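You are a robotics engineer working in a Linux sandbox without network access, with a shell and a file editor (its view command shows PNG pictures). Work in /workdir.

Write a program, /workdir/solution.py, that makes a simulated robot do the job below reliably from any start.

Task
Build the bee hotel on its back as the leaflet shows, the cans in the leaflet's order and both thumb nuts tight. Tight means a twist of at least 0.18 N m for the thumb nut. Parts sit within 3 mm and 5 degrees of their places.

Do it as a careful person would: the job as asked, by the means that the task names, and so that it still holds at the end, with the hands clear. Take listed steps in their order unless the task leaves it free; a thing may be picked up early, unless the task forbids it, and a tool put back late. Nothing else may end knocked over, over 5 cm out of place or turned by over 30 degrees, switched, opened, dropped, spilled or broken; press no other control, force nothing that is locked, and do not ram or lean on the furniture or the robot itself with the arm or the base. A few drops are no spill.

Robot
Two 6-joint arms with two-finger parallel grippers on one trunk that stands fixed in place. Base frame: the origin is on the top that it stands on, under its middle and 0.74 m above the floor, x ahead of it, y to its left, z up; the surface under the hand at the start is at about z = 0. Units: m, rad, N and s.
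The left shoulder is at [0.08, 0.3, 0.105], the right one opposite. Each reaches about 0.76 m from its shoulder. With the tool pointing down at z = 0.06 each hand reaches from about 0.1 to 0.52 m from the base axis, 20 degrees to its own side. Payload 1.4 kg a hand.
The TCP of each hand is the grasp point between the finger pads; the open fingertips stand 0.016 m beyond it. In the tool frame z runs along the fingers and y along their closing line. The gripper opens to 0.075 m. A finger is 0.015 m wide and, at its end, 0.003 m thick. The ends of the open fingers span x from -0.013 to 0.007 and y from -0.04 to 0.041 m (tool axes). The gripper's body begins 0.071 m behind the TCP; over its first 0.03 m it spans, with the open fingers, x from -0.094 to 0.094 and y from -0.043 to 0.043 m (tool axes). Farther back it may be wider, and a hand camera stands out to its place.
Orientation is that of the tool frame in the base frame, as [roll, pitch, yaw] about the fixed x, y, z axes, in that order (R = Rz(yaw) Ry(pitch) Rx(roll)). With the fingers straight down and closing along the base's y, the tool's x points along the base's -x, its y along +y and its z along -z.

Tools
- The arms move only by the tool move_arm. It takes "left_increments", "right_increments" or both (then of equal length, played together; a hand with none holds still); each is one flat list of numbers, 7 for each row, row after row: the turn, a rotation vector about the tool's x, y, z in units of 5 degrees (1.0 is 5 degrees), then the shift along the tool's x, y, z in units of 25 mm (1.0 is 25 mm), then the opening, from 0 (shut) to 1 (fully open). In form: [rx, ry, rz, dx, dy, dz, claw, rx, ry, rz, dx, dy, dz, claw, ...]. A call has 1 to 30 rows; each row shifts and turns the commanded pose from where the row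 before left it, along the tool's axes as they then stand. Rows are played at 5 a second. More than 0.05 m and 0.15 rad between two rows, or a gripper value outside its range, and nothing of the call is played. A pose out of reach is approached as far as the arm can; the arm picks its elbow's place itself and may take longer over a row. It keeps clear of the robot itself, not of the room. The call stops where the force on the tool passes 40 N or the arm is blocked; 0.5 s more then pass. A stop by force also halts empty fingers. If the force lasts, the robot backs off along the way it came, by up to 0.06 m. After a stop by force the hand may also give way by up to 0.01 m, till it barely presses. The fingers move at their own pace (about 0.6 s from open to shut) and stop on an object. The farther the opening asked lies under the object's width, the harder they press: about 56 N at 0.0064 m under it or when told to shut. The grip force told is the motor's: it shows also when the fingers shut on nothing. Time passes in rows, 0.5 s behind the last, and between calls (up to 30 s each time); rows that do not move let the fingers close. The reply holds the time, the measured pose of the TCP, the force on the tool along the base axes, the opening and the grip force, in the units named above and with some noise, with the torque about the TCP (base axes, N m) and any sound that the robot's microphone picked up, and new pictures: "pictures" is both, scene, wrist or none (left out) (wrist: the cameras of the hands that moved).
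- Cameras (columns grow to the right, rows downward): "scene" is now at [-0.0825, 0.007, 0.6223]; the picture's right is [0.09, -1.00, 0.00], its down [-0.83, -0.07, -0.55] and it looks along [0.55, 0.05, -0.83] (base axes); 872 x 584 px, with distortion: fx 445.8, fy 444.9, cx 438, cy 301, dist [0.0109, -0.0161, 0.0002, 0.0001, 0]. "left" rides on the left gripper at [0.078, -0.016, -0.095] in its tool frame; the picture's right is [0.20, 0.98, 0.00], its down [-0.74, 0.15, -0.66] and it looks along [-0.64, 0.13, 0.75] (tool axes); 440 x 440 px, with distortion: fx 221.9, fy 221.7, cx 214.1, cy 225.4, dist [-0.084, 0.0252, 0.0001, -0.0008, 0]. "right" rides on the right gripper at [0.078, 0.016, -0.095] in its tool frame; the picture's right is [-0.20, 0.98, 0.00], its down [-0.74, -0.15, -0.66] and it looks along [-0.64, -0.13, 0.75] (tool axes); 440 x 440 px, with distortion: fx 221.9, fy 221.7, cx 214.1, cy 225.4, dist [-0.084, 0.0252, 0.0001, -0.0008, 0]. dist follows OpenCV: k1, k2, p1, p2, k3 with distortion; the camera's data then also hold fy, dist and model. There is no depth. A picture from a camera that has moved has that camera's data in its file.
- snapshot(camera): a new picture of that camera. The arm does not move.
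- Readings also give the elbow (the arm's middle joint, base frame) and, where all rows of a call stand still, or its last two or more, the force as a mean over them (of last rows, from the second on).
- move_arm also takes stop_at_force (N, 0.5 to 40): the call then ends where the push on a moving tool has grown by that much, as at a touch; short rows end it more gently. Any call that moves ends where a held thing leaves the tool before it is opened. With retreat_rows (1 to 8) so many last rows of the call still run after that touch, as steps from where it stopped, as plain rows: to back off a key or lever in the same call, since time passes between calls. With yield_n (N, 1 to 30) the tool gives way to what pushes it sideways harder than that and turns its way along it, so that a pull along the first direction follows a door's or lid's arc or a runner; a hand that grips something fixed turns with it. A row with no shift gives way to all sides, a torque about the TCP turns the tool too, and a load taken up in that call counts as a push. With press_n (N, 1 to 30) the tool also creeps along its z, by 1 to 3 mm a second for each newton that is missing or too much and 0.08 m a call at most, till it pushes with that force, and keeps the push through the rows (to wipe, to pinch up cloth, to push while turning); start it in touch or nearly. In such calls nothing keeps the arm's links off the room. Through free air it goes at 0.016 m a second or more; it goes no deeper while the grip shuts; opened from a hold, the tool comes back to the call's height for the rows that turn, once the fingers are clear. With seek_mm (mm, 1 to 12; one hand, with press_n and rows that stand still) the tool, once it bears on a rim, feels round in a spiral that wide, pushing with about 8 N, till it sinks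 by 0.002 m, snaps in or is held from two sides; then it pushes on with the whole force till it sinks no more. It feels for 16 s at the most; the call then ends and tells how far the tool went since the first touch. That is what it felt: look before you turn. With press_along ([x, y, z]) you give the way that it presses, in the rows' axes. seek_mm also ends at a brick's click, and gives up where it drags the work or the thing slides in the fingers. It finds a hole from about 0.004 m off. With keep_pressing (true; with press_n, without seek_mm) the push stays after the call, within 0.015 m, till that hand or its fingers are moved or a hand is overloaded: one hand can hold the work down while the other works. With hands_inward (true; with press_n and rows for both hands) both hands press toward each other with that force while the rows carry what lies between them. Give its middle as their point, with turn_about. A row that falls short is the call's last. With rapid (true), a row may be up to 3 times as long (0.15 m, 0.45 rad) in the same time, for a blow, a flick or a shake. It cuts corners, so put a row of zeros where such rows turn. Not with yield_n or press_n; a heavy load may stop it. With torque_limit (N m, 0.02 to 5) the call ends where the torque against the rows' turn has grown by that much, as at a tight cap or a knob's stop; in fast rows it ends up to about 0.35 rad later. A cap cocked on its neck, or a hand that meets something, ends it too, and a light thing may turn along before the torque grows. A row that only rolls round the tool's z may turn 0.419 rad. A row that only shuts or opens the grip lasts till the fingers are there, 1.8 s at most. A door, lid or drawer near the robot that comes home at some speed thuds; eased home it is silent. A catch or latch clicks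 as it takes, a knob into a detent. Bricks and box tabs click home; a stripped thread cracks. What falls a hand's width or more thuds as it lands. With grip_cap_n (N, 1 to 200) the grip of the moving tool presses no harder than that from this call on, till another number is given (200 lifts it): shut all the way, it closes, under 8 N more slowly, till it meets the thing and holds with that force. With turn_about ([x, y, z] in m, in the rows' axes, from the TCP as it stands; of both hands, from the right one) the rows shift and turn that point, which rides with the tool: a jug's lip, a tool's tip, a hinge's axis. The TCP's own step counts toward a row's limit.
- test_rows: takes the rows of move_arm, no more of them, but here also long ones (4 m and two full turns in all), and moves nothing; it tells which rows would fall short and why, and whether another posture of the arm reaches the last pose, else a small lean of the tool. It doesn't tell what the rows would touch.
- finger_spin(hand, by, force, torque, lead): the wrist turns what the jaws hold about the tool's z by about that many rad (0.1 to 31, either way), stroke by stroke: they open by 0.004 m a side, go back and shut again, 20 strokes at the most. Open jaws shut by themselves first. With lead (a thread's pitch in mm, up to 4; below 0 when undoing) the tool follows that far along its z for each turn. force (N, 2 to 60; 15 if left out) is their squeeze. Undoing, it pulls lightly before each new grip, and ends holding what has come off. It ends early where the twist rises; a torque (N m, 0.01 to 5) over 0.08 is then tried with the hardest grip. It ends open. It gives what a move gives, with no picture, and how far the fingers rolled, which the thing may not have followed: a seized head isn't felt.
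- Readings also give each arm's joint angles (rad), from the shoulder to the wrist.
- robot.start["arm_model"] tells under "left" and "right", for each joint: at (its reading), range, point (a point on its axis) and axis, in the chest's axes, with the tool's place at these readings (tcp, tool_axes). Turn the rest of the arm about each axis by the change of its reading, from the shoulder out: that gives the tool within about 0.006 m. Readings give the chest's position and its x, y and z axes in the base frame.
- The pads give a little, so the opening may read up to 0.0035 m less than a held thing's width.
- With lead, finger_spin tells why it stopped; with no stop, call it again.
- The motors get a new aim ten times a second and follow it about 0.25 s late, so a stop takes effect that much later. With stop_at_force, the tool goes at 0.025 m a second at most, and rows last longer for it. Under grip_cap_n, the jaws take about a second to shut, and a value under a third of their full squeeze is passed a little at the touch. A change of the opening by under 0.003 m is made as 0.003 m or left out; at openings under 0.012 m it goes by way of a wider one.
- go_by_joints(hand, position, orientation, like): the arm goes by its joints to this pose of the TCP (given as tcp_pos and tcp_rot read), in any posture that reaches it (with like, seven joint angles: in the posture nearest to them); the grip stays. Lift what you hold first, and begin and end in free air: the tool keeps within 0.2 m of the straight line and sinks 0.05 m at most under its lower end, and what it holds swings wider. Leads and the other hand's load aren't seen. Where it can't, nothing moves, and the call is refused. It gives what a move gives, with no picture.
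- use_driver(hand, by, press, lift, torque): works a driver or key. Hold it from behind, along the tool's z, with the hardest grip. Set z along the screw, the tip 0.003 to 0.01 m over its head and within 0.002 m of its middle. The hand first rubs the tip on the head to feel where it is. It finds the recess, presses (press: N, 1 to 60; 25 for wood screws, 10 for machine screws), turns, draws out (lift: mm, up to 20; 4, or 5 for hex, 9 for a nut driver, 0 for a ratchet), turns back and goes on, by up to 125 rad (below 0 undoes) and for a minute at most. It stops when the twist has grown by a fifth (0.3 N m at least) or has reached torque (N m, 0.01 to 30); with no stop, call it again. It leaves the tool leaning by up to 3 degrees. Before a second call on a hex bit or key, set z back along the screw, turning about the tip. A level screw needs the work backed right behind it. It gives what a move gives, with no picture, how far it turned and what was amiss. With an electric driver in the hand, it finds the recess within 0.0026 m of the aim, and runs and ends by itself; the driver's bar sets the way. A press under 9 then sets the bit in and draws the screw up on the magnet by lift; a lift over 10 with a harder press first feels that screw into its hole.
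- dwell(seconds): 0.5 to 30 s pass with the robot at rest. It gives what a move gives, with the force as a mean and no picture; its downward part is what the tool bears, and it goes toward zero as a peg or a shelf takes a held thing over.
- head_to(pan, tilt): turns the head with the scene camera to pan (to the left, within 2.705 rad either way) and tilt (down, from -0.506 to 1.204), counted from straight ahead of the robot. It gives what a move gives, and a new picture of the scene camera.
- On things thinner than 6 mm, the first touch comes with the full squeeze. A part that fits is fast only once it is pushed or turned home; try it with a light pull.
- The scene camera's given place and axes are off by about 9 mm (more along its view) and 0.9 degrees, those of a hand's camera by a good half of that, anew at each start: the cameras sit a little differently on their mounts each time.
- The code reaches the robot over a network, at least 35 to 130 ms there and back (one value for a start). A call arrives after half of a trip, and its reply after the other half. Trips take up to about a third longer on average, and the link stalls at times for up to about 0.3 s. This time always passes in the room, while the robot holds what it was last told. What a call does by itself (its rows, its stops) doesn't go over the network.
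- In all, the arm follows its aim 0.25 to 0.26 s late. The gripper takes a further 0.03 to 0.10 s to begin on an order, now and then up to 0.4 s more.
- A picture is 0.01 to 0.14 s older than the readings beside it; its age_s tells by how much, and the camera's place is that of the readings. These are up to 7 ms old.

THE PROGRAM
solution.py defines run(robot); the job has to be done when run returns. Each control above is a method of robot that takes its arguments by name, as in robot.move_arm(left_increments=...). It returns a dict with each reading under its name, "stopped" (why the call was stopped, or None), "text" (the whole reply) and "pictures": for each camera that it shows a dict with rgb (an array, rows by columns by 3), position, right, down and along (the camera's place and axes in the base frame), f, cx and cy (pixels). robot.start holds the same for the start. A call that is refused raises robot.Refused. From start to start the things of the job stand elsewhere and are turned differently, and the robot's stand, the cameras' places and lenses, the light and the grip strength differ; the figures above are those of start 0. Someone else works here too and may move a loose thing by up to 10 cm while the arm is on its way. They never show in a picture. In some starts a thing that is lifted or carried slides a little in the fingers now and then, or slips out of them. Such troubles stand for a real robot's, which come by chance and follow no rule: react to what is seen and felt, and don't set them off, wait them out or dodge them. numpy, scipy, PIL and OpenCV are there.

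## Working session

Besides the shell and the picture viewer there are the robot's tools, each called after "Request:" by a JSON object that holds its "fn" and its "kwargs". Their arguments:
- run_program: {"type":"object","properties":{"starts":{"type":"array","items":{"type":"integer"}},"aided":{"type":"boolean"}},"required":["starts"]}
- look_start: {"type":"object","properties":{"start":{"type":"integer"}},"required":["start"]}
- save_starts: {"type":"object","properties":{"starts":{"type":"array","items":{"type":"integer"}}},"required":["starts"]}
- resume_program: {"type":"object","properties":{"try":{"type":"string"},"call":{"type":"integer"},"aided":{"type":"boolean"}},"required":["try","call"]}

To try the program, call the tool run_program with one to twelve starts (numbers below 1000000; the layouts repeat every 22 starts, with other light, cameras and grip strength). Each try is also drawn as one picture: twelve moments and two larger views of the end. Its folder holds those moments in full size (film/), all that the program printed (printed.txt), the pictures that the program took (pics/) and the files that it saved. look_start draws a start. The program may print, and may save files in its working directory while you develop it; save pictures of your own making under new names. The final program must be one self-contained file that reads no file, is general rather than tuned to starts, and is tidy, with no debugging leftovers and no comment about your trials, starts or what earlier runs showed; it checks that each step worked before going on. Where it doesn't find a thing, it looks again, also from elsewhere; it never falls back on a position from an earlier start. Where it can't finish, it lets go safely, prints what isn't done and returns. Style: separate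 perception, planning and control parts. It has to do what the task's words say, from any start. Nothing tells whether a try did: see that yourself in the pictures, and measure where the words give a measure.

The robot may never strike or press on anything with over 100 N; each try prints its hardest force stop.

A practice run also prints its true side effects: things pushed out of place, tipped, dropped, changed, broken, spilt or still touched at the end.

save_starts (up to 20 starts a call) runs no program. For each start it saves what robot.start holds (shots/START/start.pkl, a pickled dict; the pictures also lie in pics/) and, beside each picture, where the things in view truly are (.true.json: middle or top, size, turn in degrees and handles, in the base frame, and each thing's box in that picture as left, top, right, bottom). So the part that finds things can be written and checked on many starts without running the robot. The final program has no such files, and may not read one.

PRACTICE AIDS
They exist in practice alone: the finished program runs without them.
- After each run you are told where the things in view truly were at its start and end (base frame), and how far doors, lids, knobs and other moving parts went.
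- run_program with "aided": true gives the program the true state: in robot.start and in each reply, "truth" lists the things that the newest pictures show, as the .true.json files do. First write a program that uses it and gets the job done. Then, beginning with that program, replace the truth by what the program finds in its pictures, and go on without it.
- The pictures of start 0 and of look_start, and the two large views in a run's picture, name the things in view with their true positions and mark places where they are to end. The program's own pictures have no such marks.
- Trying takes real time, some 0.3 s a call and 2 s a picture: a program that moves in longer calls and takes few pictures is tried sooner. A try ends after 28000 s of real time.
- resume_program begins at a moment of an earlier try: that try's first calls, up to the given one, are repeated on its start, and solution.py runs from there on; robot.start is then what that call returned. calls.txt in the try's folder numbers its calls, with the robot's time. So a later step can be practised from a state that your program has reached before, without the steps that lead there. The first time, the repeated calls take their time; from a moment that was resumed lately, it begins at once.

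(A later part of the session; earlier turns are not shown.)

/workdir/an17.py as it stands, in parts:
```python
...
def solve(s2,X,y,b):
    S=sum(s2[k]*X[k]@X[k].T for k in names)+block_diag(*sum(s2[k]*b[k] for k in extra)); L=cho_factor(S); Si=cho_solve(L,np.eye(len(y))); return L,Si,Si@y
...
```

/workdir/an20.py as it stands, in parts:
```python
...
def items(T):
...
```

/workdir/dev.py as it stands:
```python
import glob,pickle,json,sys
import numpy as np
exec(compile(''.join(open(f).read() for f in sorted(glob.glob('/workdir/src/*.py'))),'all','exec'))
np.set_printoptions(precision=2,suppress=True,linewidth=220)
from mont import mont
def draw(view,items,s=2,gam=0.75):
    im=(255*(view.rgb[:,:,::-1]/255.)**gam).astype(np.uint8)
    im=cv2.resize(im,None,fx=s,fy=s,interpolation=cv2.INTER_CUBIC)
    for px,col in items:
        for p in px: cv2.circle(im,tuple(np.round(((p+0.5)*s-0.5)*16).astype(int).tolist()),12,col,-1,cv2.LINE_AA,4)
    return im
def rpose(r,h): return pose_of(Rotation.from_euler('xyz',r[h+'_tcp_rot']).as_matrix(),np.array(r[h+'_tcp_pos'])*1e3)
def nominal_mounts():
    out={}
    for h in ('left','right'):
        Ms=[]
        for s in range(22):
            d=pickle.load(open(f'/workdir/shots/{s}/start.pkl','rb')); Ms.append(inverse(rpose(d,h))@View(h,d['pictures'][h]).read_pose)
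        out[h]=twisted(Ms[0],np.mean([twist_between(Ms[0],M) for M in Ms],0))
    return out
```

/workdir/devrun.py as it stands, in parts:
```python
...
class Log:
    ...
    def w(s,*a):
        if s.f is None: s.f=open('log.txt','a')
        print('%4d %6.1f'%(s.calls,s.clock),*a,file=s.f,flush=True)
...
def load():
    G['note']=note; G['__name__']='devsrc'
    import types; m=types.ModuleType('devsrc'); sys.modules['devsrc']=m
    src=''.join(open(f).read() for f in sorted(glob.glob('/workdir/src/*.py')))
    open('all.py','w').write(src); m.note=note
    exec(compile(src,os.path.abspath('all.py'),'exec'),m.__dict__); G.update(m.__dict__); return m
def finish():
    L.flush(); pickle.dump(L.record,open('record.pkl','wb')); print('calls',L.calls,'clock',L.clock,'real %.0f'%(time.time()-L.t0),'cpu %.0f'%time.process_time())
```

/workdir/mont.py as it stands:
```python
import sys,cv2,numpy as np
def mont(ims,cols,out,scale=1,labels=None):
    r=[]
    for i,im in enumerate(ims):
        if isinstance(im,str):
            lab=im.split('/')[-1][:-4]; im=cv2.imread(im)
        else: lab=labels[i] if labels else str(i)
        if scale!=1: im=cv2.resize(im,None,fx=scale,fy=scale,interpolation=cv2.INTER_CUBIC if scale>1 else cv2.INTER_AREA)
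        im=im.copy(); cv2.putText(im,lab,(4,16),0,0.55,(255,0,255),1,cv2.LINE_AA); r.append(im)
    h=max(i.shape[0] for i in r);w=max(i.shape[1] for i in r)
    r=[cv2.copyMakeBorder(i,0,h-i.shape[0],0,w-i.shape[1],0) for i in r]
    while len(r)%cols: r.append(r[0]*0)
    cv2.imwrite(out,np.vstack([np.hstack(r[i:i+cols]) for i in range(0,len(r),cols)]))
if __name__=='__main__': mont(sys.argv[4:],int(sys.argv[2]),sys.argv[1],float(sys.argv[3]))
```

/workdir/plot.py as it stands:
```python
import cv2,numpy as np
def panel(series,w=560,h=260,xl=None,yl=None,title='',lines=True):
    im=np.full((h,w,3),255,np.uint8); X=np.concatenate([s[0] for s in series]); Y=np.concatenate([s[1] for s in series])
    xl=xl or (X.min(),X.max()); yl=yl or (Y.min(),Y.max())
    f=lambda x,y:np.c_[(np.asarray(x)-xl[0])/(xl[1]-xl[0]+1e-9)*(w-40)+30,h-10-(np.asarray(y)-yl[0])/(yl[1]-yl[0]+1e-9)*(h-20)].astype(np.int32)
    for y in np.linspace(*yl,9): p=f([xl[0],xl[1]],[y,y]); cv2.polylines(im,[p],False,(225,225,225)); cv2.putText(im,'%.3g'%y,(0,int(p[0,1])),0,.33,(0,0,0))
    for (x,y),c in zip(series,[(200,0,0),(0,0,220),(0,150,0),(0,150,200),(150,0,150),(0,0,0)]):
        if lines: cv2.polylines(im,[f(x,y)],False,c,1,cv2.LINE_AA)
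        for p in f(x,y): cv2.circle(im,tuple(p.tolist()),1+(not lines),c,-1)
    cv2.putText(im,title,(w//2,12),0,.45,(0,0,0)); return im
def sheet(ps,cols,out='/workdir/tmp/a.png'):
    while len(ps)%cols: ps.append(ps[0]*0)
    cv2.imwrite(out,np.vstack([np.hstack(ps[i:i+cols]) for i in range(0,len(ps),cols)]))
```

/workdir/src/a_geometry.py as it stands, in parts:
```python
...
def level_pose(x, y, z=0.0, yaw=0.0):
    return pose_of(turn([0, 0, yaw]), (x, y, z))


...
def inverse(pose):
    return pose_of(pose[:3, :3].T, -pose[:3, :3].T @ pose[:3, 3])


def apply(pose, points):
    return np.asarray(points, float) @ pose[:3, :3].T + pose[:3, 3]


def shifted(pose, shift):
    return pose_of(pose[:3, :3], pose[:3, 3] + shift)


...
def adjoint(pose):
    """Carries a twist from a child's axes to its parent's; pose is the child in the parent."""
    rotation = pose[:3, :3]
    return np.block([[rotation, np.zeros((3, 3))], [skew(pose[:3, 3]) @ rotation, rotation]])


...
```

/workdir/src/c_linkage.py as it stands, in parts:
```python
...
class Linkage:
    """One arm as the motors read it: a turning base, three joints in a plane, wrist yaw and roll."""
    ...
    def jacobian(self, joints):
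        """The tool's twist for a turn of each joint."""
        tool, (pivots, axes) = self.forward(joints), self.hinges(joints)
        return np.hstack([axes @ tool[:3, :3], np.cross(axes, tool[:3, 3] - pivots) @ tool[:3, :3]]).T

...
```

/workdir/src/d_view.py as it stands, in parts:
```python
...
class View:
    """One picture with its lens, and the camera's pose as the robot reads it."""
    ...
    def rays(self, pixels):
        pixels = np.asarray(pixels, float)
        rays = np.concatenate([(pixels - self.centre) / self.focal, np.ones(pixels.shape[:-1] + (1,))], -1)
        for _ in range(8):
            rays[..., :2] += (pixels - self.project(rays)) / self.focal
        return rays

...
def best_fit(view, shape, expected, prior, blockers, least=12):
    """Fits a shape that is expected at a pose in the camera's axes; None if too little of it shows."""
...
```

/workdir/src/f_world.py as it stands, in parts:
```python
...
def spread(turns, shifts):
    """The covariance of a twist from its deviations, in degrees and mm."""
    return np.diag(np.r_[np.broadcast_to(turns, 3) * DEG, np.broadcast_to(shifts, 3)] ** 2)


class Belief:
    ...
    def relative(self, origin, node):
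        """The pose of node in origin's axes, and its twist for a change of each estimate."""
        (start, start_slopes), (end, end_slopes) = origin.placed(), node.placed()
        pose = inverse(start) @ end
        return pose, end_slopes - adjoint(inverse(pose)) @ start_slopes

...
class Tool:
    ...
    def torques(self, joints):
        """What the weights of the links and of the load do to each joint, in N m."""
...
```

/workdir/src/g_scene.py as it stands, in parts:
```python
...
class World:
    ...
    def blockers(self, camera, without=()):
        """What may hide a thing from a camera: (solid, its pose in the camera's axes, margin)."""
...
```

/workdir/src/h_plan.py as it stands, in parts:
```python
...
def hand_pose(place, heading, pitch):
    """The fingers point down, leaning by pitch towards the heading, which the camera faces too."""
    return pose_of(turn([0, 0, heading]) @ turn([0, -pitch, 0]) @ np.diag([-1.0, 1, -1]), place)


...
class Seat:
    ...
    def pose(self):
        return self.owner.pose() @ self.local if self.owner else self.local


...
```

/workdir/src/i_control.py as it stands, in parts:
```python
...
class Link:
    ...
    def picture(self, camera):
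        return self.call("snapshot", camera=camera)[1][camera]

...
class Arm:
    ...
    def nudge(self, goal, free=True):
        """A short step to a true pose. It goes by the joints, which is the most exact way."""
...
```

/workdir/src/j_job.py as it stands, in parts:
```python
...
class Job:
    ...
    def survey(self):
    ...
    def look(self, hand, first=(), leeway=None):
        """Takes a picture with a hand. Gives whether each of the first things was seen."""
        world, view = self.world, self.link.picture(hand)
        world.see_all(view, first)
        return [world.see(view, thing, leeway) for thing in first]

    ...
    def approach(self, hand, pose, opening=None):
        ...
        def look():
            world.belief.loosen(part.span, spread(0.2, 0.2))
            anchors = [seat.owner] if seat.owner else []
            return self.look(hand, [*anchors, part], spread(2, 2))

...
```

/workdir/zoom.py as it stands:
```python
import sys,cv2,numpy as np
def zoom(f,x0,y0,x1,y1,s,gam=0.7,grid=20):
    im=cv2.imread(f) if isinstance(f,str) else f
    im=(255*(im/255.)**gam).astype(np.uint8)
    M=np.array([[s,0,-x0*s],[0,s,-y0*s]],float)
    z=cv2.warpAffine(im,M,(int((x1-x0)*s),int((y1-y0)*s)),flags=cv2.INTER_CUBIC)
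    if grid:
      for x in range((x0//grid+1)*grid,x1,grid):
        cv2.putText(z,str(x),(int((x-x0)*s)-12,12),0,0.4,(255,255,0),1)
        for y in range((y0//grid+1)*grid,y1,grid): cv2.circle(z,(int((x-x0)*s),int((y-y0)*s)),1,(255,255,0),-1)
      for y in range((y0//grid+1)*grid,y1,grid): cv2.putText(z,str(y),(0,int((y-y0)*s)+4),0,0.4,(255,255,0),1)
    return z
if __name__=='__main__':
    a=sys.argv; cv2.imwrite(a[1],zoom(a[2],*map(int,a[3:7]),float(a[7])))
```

```bash
cd /workdir/runs/011_start0; grep -E '^  (4[3-9]|5[0-4]) ' log.txt | grep -v ' see ' | cut -c1-200; python3 ../../mont.py ../../tmp/a.png 2 0.8 ov/029_left.jpg ov/042_left.jpg ov/051_left.jpg ov/055_left.jpg
```

```text
  43   88.3      mv l d [ 0.16 -0.11  0.97 -1.39 -0.08  0.01] err [-0.04 -0.05 -0.24  0.34 -0.12 -0.14] bias [ 0.02 -0.09  0.02  0.02  0.01  0.03] F [1.0, -2.2, 0.4]
  43   88.3     settle 1.25 -0.85
  44   89.2      mv l d [ 0.1   0.01 -0.19  0.33 -0.05 -0.05] err [-0.08 -0.03 -0.18 -0.1  -0.13  0.  ] bias [ 0.   -0.1  -0.01 -0.   -0.01  0.03] F [-0.9, 1.1, -1.7]
  44   89.2     settle 1.29 -0.57
  45   90.0      mv l d [ 0.02  0.01 -0.19 -0.1  -0.07 -0.05] err [ 0.09 -0.11  0.21 -0.09  0.03 -0.09] bias [ 0.02 -0.12  0.03 -0.02 -0.01  0.01] F [-1.1, 1.5, -1.0]
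  45   90.0     settle 0.92 0.47
  46   90.8      mv l d [ 0.04  0.01  1.57 -1.54 -0.07 -0.03] err [ 0.06  0.16  0.64 -0.17  0.04 -0.01] bias [ 0.02 -0.12  0.03 -0.02 -0.01  0.01] F [1.9, -0.9, 4.7]
  46   90.8   enter [ 2.59 44.  ] 45.00
  47   91.5      mv l d [ 0.06  0.17  1.67 -1.28  0.03 -0.01] err [-0.01  0.43  0.91 -0.62 -0.14 -0.2 ] bias [ 0.02 -0.12  0.03 -0.02 -0.01  0.01] F [1.1, -1.1, 7.3]
  47   91.5   enter [ 2.19 42.09] 45.00
  48   93.7      mv l d [ 0.17  1.75  7.63 -8.67 -0.03 -0.06] err [-0.02  2.5   1.76 -3.07 -0.76 -0.39] bias [ 0.02 -0.12  0.03 -0.02 -0.01  0.01] F [0.5, -2.1, 16.7]
  48   93.7   down [ 3.04 20.85]
  49   94.5      mv l d [ 0.01  2.71  2.41 -3.92 -0.76 -0.38] err [ 0.1   2.96  2.08 -3.56 -0.67 -0.35] bias [ 0.02 -0.12  0.03 -0.02 -0.01  0.01] F [-0.6, -1.8, 19.7]
  49   94.5   down [ 2.93 20.72]
  50   95.2      mv l d [ 0.01  2.96  2.08 -3.56 -0.76 -0.38] err [-0.02  2.93  2.11 -3.6  -0.8  -0.41] bias [ 0.02 -0.12  0.03 -0.02 -0.01  0.01] F [-0.8, -0.3, 17.4]
  50   95.2   down [ 3.01 20.77]
  51   95.2   seen [ 4.8  21.37]
  52   96.3      mv l d [-0.   -0.02 -0.06  0.06  0.01 -0.  ] err [-0.    0.13  0.04 -0.19 -0.15 -0.01] bias [ 0.02 -0.12  0.03 -0.02 -0.01  0.01] F [-0.1, 0.9, -1.4]
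  54   98.6      mv l d [-0.1  -0.63 -6.94  7.55  0.01 -0.1 ] err [ 0.1  -0.04 -0.47  0.09 -0.03 -0.02] bias [ 0.02 -0.12  0.03 -0.02 -0.01  0.01] F [-1.0, 0.8, -1.4]
```

View /workdir/tmp/a.png

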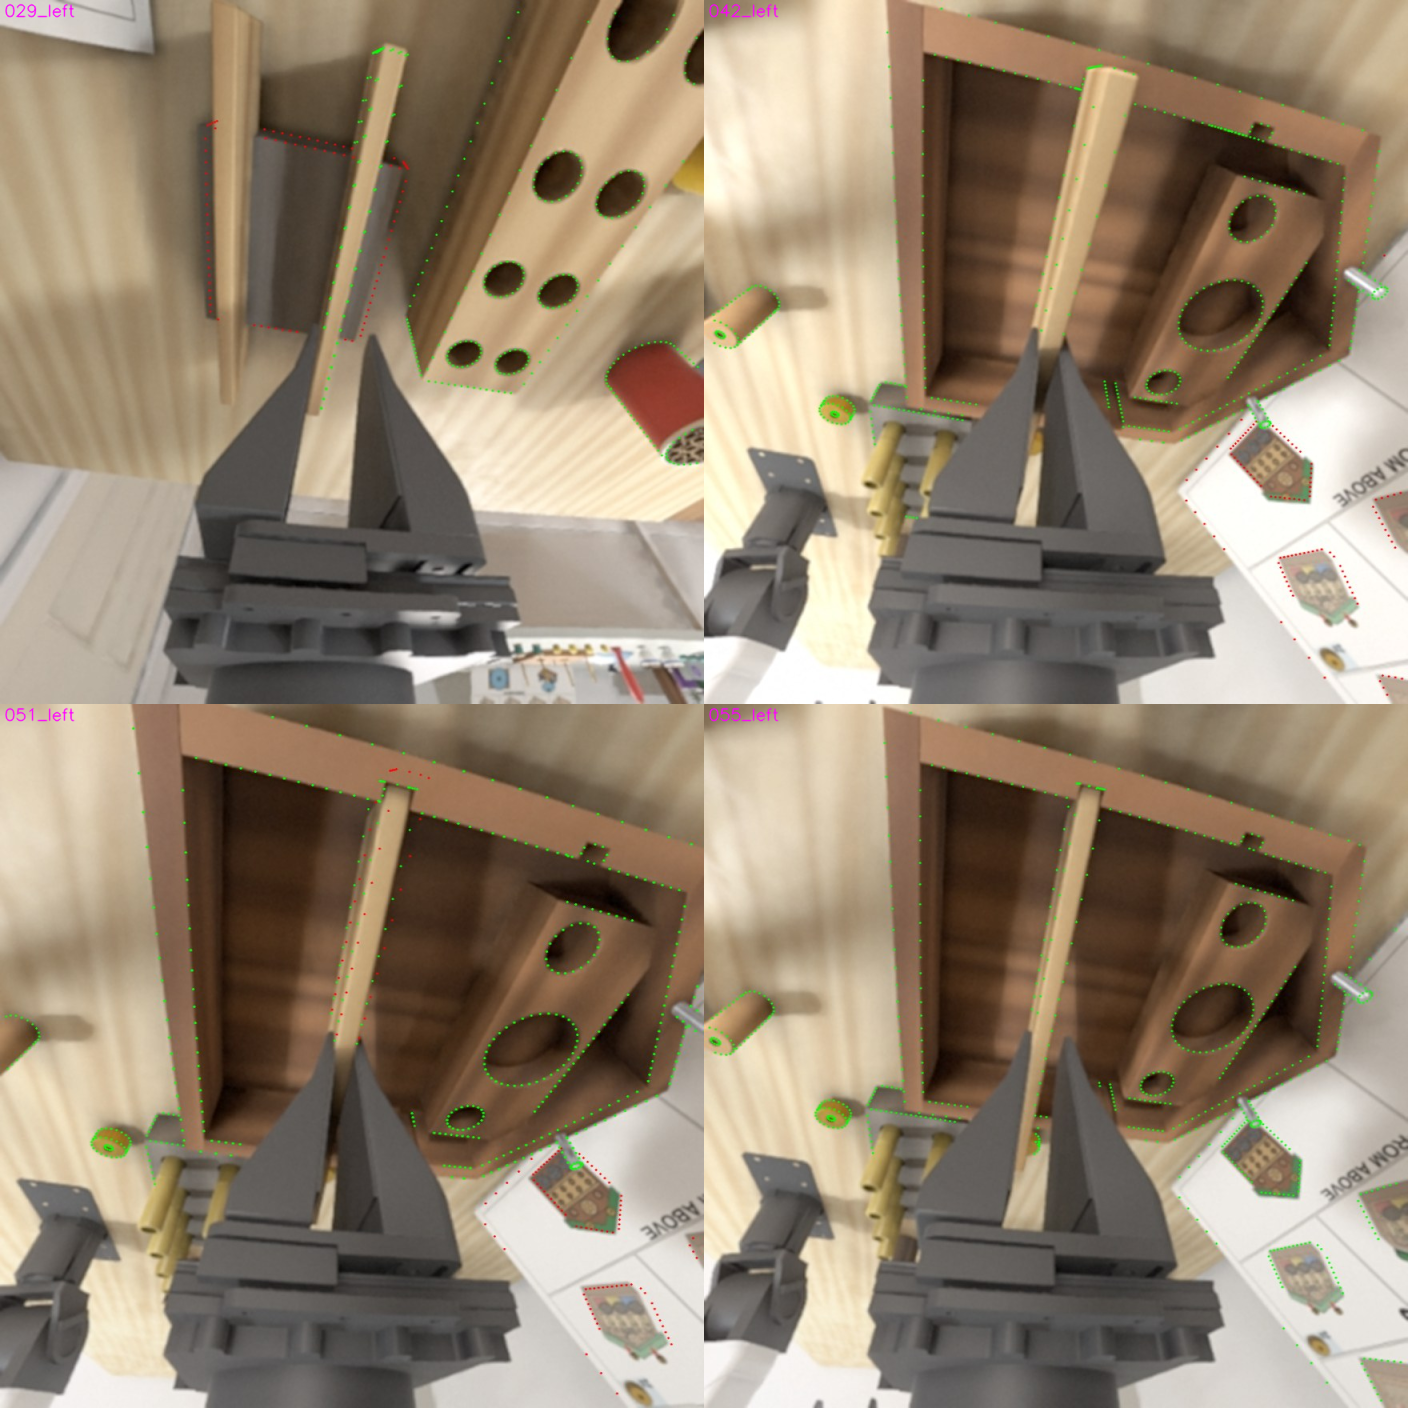

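```bash
cd /workdir; head -30 runs/011_start0/calls.txt | cut -c1-100 | tail -8; ls runs/011_start0/pics | head -20 | tr '\n' ' '; cat > off.py <<'E'
from dev import *
def load_view(run,name):
    j=json.load(open(f'/workdir/runs/{run}/pics/{name}.json')); j['rgb']=cv2.imread(f'/workdir/runs/{run}/pics/{name}.png')[:,:,::-1]
    return View(name.split('_')[1],j)
E
cat runs/011_start0/pics/$(ls runs/011_start0/pics | grep left.json | sed -n 5p); python3 zoom.py tmp/a.png runs/011_start0/pics/$(ls runs/011_start0/pics | grep left.png | sed -n 5p) 110 0 300 280 5
```

```text
23 64.3 s move_arm
24 65.5 s move_arm
25 65.5 s snapshot
26 65.8 s snapshot
27 67.3 s move_arm
28 71.0 s move_arm
29 71.0 s snapshot
30 72.0 s go_by_joints
000_left.json 000_left.png 000_right.json 000_right.png 000_scene.json 000_scene.png 004_scene.json 004_scene.png 005_scene.json 005_scene.png 006_scene.json 006_scene.png 007_scene.json 007_scene.png 008_scene.json 008_scene.png 009_scene.json 009_scene.png 012_left.json 012_left.png {"position": [0.4025, 0.2682, 0.1929], "right": [-0.9861, -0.164, 0.0283], "down": [-0.1081, 0.7608, 0.6399], "along": [-0.1264, 0.6279, -0.7679], "f": 221.9, "cx": 214.1, "cy": 225.4, "fy": 221.7, "dist": [-0.084, 0.0252, 0.0001, -0.0008, 0], "model": "radial", "age_s": 0.107}
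```

View /workdir/tmp/a.png

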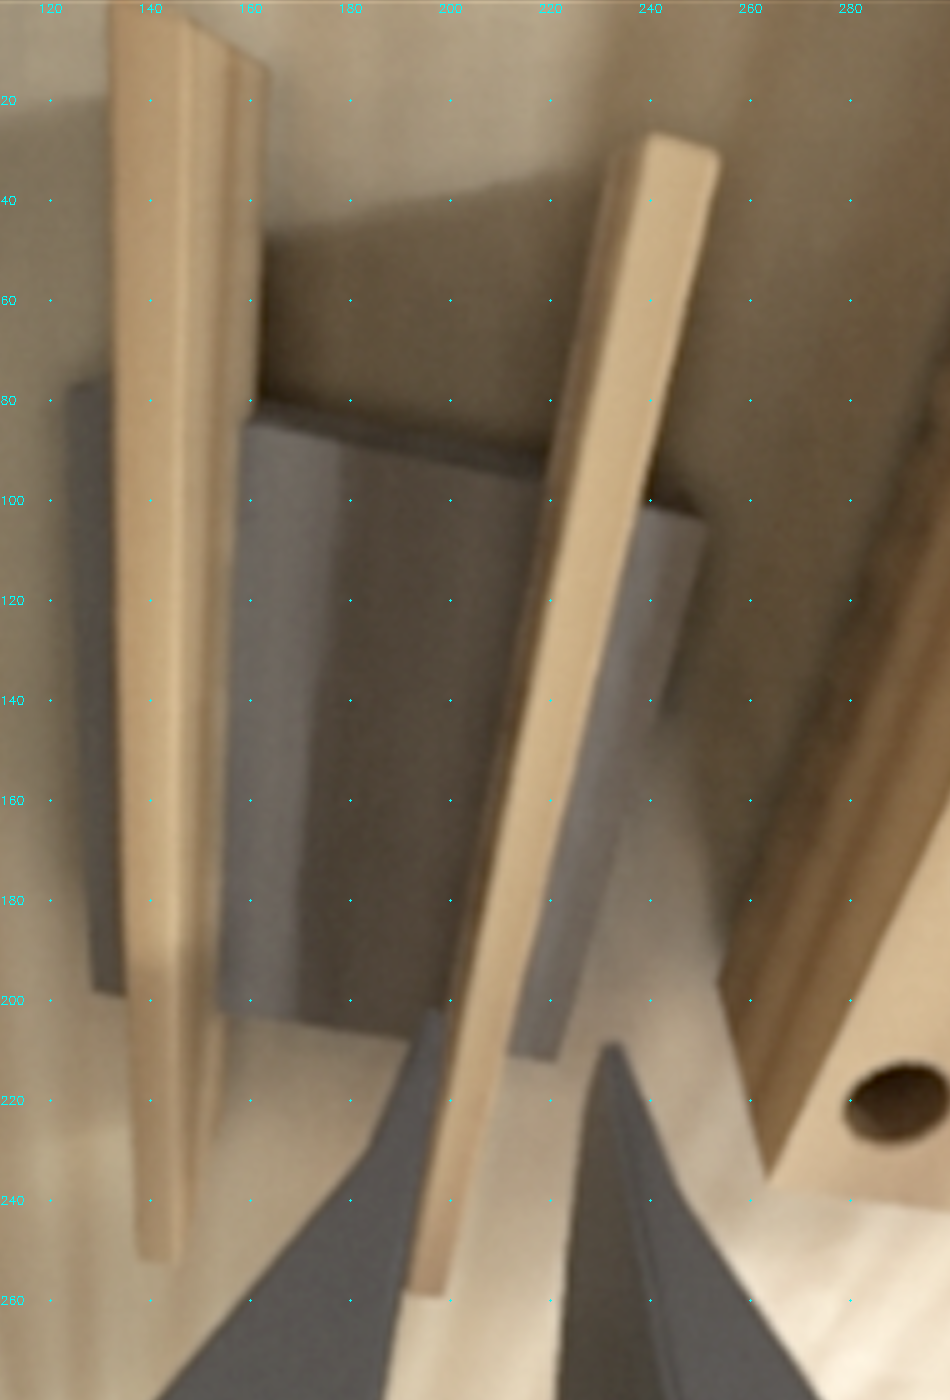

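```bash
cd /workdir; ls runs/011_start0/pics | grep left.png | tr '\n' ' '; python3 - <<'E'
from off import *
import os
names=sorted(f[:-4] for f in os.listdir('runs/011_start0/pics') if f.endswith('left.png'))
v=load_view('011_start0',names[4]); B=level_pose(310,295,0,0); exp=inverse(v.read_pose)@B
f=best_fit(v,BLOCK.shape,exp,adjoint(inverse(exp))@spread(2.5,8)@adjoint(inverse(exp)).T,[]); print(f.score)
C=B@inverse(f.pose)
def bp(px,z): r=C[:3,:3]@v.rays(px); return C[:3,3]+r*(z-C[2,3])/r[2]
for z in (20,22,24): print(z,[bp(p,z)[:2] for p in [(123.5,76.5),(251,103),(221,211.5),(128.5,198)]])
print(bp((248,98.7),0),bp((163,80),0))
print([bp(p,53)[:2] for p in [(240.3,26.3),(253.8,30.5),(198.5,259.3),(191,258.7),(137.5,252),(144.5,252.5)]])
E
```

```text
000_left.png 012_left.png 014_left.png 017_left.png 037_left.png 039_left.png 045_left.png 049_left.png 052_left.png 063_left.png 067_left.png 072_left.png 075_left.png 080_left.png 083_left.png 085_left.png 093_left.png 097_left.png 101_left.png 105_left.png 110_left.png 113_left.png 115_left.png 121_left.png 126_left.png 0.8582916049012872
20 [array([461.55, 290.23]), array([371.16, 289.67]), array([370.94, 390.49]), array([461.35, 391.95])]
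22 [array([460.91, 289.9 ]), array([371.54, 289.35]), array([371.33, 389.02]), array([460.71, 390.47])]
24 [array([460.27, 289.57]), array([371.92, 289.03]), array([371.71, 387.56]), array([460.07, 388.99])]
[370.62 290.35   0.  ] [438.08 290.5    0.  ]
[array([393.06, 251.28]), array([385.99, 251.45]), array([386.06, 428.17]), array([393.42, 428.75]), array([445.21, 429.54]), array([438.52, 428.86])]
```

```bash
cd /workdir; cat > solution.py <<'E'
import sys; sys.path.insert(0,'/workdir')
import devrun, traceback, pickle
from devrun import note,L,ps,np
def run(robot):
    m=devrun.load(); out=[]
    try:
        job=m.Job(robot); job.survey(); w=job.world; fr=w.one(m.FRAME); rng=np.random.default_rng(0)
        for h,hd,pitch,off in (('left',-1.45,0,(-50,0,105)),('right',0.8,.4,(-50,-30,120))):
            arm=job.arms[h]; G=m.hand_pose(m.apply(fr.pose(),off),hd,pitch); job.approach(h,G); job.look(h,[fr]); G=arm.tool.pose()
            for k in range(50):
                if k%10: arm.nudge(m.shifted(G,rng.normal(0,1,3)*(1.2,1.2,4)-(0,0,3)))
                v=job.link.picture(h); exp,sl=w.belief.relative(w.cameras[h],fr)
                f=m.best_fit(v,fr.kind.shape,exp,m.spread(1,3),w.blockers(h,[fr]))
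                out.append((h,arm.tool.reading.copy(),fr.pose()@m.inverse(f.pose),f.score,f.information,arm.tool.root.pose(),w.cameras[h].local.copy(),arm.tool.lag.copy(),arm.tool.torques(arm.tool.reading),fr.pose()))
    except Exception: traceback.print_exc()
    pickle.dump((out,{k:v for k,v in robot.start.items() if k!='pictures'}),open('id.pkl','wb'))
    devrun.finish()
E
```

```text
(no output)
```

Request:
{"fn": "run_program", "kwargs": {"starts": [0,2]}}

```text
start 0: the program ran to its end; ended at 181 s after 222 calls; force stops 0; side effects: none; picture: runs/012_start0/film.png
truly, at the start (base frame, m): bee hotel frame middle [0.332, 0.076, 0.039], turned -87.0 degrees; divider board middle [0.389, 0.34, 0.031], turned -90.0 degrees; divider board middle [0.441, 0.341, 0.031], turned -90.0 degrees; cane block middle [0.31, 0.295, 0.031], turned -90.0 degrees; bamboo cane middle [0.191, -0.091, 0.042], turned -89.0 degrees; bamboo cane middle [0.233, -0.09, 0.042], turned -89.0 degrees; bamboo cane middle [0.192, -0.135, 0.042], turned -89.0 degrees; bamboo cane middle [0.234, -0.134, 0.042], turned -89.0 degrees; bamboo cane middle [0.193, -0.179, 0.042], turned -89.0 degrees; bamboo cane middle [0.235, -0.178, 0.042], turned -89.0 degrees; bamboo cane middle [0.194, -0.223, 0.042], turned -89.0 degrees; bamboo cane middle [0.236, -0.222, 0.042], turned -89.0 degrees; nesting can middle [0.069, 0.152, 0.036], turned -130.0 degrees; nesting can middle [0.213, 0.244, 0.036], turned -119.0 degrees; nesting can middle [0.14, 0.389, 0.036], turned -132.0 degrees; drilled log middle [0.19, -0.369, 0.027], turned -117.0 degrees
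truly, at the end (base frame, m): bee hotel frame middle [0.332, 0.076, 0.039], turned -87.0 degrees; divider board middle [0.389, 0.34, 0.031], turned -90.0 degrees; divider board middle [0.441, 0.341, 0.031], turned -90.0 degrees; cane block middle [0.31, 0.295, 0.031], turned -90.0 degrees; bamboo cane middle [0.191, -0.091, 0.042], turned -89.0 degrees; bamboo cane middle [0.233, -0.09, 0.042], turned -89.0 degrees; bamboo cane middle [0.192, -0.135, 0.042], turned -89.0 degrees; bamboo cane middle [0.234, -0.134, 0.042], turned -89.0 degrees; bamboo cane middle [0.193, -0.179, 0.042], turned -89.0 degrees; bamboo cane middle [0.235, -0.178, 0.042], turned -89.0 degrees; bamboo cane middle [0.194, -0.223, 0.042], turned -89.0 degrees; bamboo cane middle [0.236, -0.222, 0.042], turned -89.0 degrees; nesting can middle [0.069, 0.152, 0.036], turned -130.0 degrees; nesting can middle [0.213, 0.244, 0.036], turned -119.0 degrees; nesting can middle [0.14, 0.389, 0.036], turned -132.0 degrees; drilled cork middle [0.244, -0.28, 0.023], turned 86.0 degrees
calls 222 clock 180.8 real 154 cpu 28

start 2: the program ran to its end; ended at 192 s after 220 calls; force stops 0; side effects: none; picture: runs/012_start2/film.png
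truly, at the start (base frame, m): bee hotel frame middle [0.366, 0.11, 0.039], turned -94.0 degrees; divider board middle [0.436, 0.325, 0.031], turned -91.0 degrees; divider board middle [0.488, 0.324, 0.031], turned -91.0 degrees; cane block middle [0.368, 0.334, 0.031], turned -91.0 degrees; bamboo cane middle [0.323, -0.045, 0.042], turned -108.0 degrees; bamboo cane middle [0.363, -0.058, 0.042], turned -108.0 degrees; bamboo cane middle [0.31, -0.087, 0.042], turned -108.0 degrees; bamboo cane middle [0.35, -0.099, 0.042], turned -108.0 degrees; bamboo cane middle [0.296, -0.129, 0.042], turned -108.0 degrees; bamboo cane middle [0.336, -0.141, 0.042], turned -108.0 degrees; bamboo cane middle [0.283, -0.171, 0.042], turned -108.0 degrees; bamboo cane middle [0.323, -0.183, 0.042], turned -108.0 degrees; nesting can middle [0.241, 0.351, 0.036], turned -135.0 degrees; nesting can middle [0.372, 0.497, 0.036], turned 53.0 degrees; nesting can middle [0.214, 0.524, 0.036], turned 158.0 degrees; drilled log middle [0.389, -0.308, 0.027], turned 128.0 degrees
truly, at the end (base frame, m): bee hotel frame middle [0.366, 0.11, 0.039], turned -94.0 degrees; divider board middle [0.436, 0.325, 0.031], turned -91.0 degrees; divider board middle [0.488, 0.324, 0.031], turned -91.0 degrees; cane block middle [0.368, 0.334, 0.031], turned -91.0 degrees; bamboo cane middle [0.323, -0.045, 0.042], turned -108.0 degrees; bamboo cane middle [0.363, -0.058, 0.042], turned -108.0 degrees; bamboo cane middle [0.31, -0.087, 0.042], turned -108.0 degrees; bamboo cane middle [0.35, -0.099, 0.042], turned -108.0 degrees; bamboo cane middle [0.296, -0.129, 0.042], turned -108.0 degrees; bamboo cane middle [0.336, -0.141, 0.042], turned -108.0 degrees; bamboo cane middle [0.283, -0.171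, 0.042], turned -108.0 degrees; bamboo cane middle [0.323, -0.183, 0.042], turned -108.0 degrees; nesting can middle [0.241, 0.351, 0.036], turned -135.0 degrees; nesting can middle [0.372, 0.497, 0.036], turned 53.0 degrees; nesting can middle [0.214, 0.524, 0.036], turned 158.0 degrees; drilled log middle [0.389, -0.308, 0.027], turned 128.0 degrees
calls 220 clock 192.3 real 158 cpu 28
```

```bash
cd /workdir; cat > an23.py <<'E'
from dev import *
from plot import *
ps=[]
for run in sorted(glob.glob('runs/012_*')):
  out,st=pickle.load(open(run+'/id.pkl','rb'))
  for h in HANDS:
    o=[x for x in out if x[0]==h]
    if not o: continue
    L=Linkage(st,h); Q=np.array([x[1] for x in o]); T=np.array([L.solve(inverse(x[5])@x[2]@inverse(x[6]))[0] for x in o]); E=(T-Q)/DEG; E-=E.mean(0); J=L.jacobian(Q[0])
    cart=lambda E:(E*DEG@J.T+np.cross((E*DEG@J.T)[:,:3],[0,0,50])@np.eye(3,6,3))/[DEG,DEG,DEG,1,1,1]
    print(run,h,'score %.2f'%np.mean([x[3] for x in o]),'raw',E.std(0),cart(E).std(0),'torq',o[0][8]); same=np.arange(10,len(o),10); print('   repeat',cart(E[same]-E[same-1]).std(0)/1.41)
    Rz=E.copy(); txt=''
    for j in range(6):
        best=(E[:,j].std(),0,0)
        for B in (.01,.02,.04,.06,.09,.12,.15,.2,.3):
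            lag=0; f=[]
            for s in np.diff(np.r_[Q[0,j],Q[:,j]])/DEG: lag=np.clip(lag-s,-B,B); f.append(lag)
            A=np.c_[np.ones(len(f)),f][3:]; c=np.linalg.lstsq(A,E[3:,j],rcond=None)[0]; r=E[3:,j]-A@c
            if r.std()<best[0]: best=(r.std(),B,c[1]); Rz[3:,j]=r
        txt+=' %.3f B%.2f x%.2f |'%best
    print('  ',txt,cart(Rz[3:]).std(0))
    ps+=[panel([(Q[:,j]/DEG,E[:,j])],w=340,h=240,yl=(-.3,.3),title=h+str(j)) for j in (0,2,4,5)]
sheet(ps,4)
E
python3 an23.py
```

```text
runs/012_start0 left score 0.81 raw [0.15 0.08 0.1  0.11 0.04 0.06] [0.07 0.08 0.13 0.49 0.68 0.32] torq [ 0.    7.77  5.13  0.06 -0.03 -0.  ]
   repeat [0.01 0.01 0.   0.04 0.03 0.02]
    0.032 B0.15 x1.14 | 0.068 B0.09 x0.67 | 0.083 B0.30 x0.21 | 0.077 B0.30 x0.30 | 0.022 B0.12 x0.95 | 0.040 B0.09 x0.55 | [0.05 0.06 0.04 0.22 0.16 0.27]
runs/012_start0 right score 0.84 raw [0.14 0.07 0.1  0.08 0.08 0.06] [0.06 0.06 0.1  0.3  0.93 0.37] torq [ 0.    8.58  5.83  0.76 -0.03  0.  ]
   repeat [0.01 0.07 0.01 0.31 0.02 0.47]
    0.031 B0.15 x1.03 | 0.050 B0.06 x0.97 | 0.071 B0.01 x4.74 | 0.060 B0.02 x2.05 | 0.045 B0.04 x1.70 | 0.036 B0.04 x1.06 | [0.04 0.05 0.04 0.26 0.26 0.29]
runs/012_start2 left score 0.81 raw [0.13 0.07 0.07 0.09 0.05 0.05] [0.06 0.08 0.12 0.57 0.56 0.18] torq [ 0.    7.68  5.1   0.03 -0.04 -0.01]
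   repeat [0.02 0.02 0.01 0.03 0.03 0.02]
    0.030 B0.15 x0.97 | 0.059 B0.04 x0.96 | 0.072 B0.30 x0.05 | 0.068 B0.09 x0.71 | 0.024 B0.12 x0.96 | 0.040 B0.02 x1.26 | [0.04 0.04 0.04 0.13 0.17 0.16]
runs/012_start2 right score 0.75 raw [0.13 0.1  0.13 0.1  0.06 0.04] [0.06 0.08 0.12 0.35 0.98 0.36] torq [ 0.   10.3   5.69  0.67 -0.02 -0.  ]
   repeat [0.02 0.07 0.   0.49 0.08 0.39]
    0.034 B0.15 x0.98 | 0.072 B0.09 x0.89 | 0.133 B0.00 x0.00 | 0.099 B0.01 x1.78 | 0.034 B0.15 x0.65 | 0.039 B0.04 x0.44 | [0.03 0.07 0.04 0.32 0.25 0.39]
```

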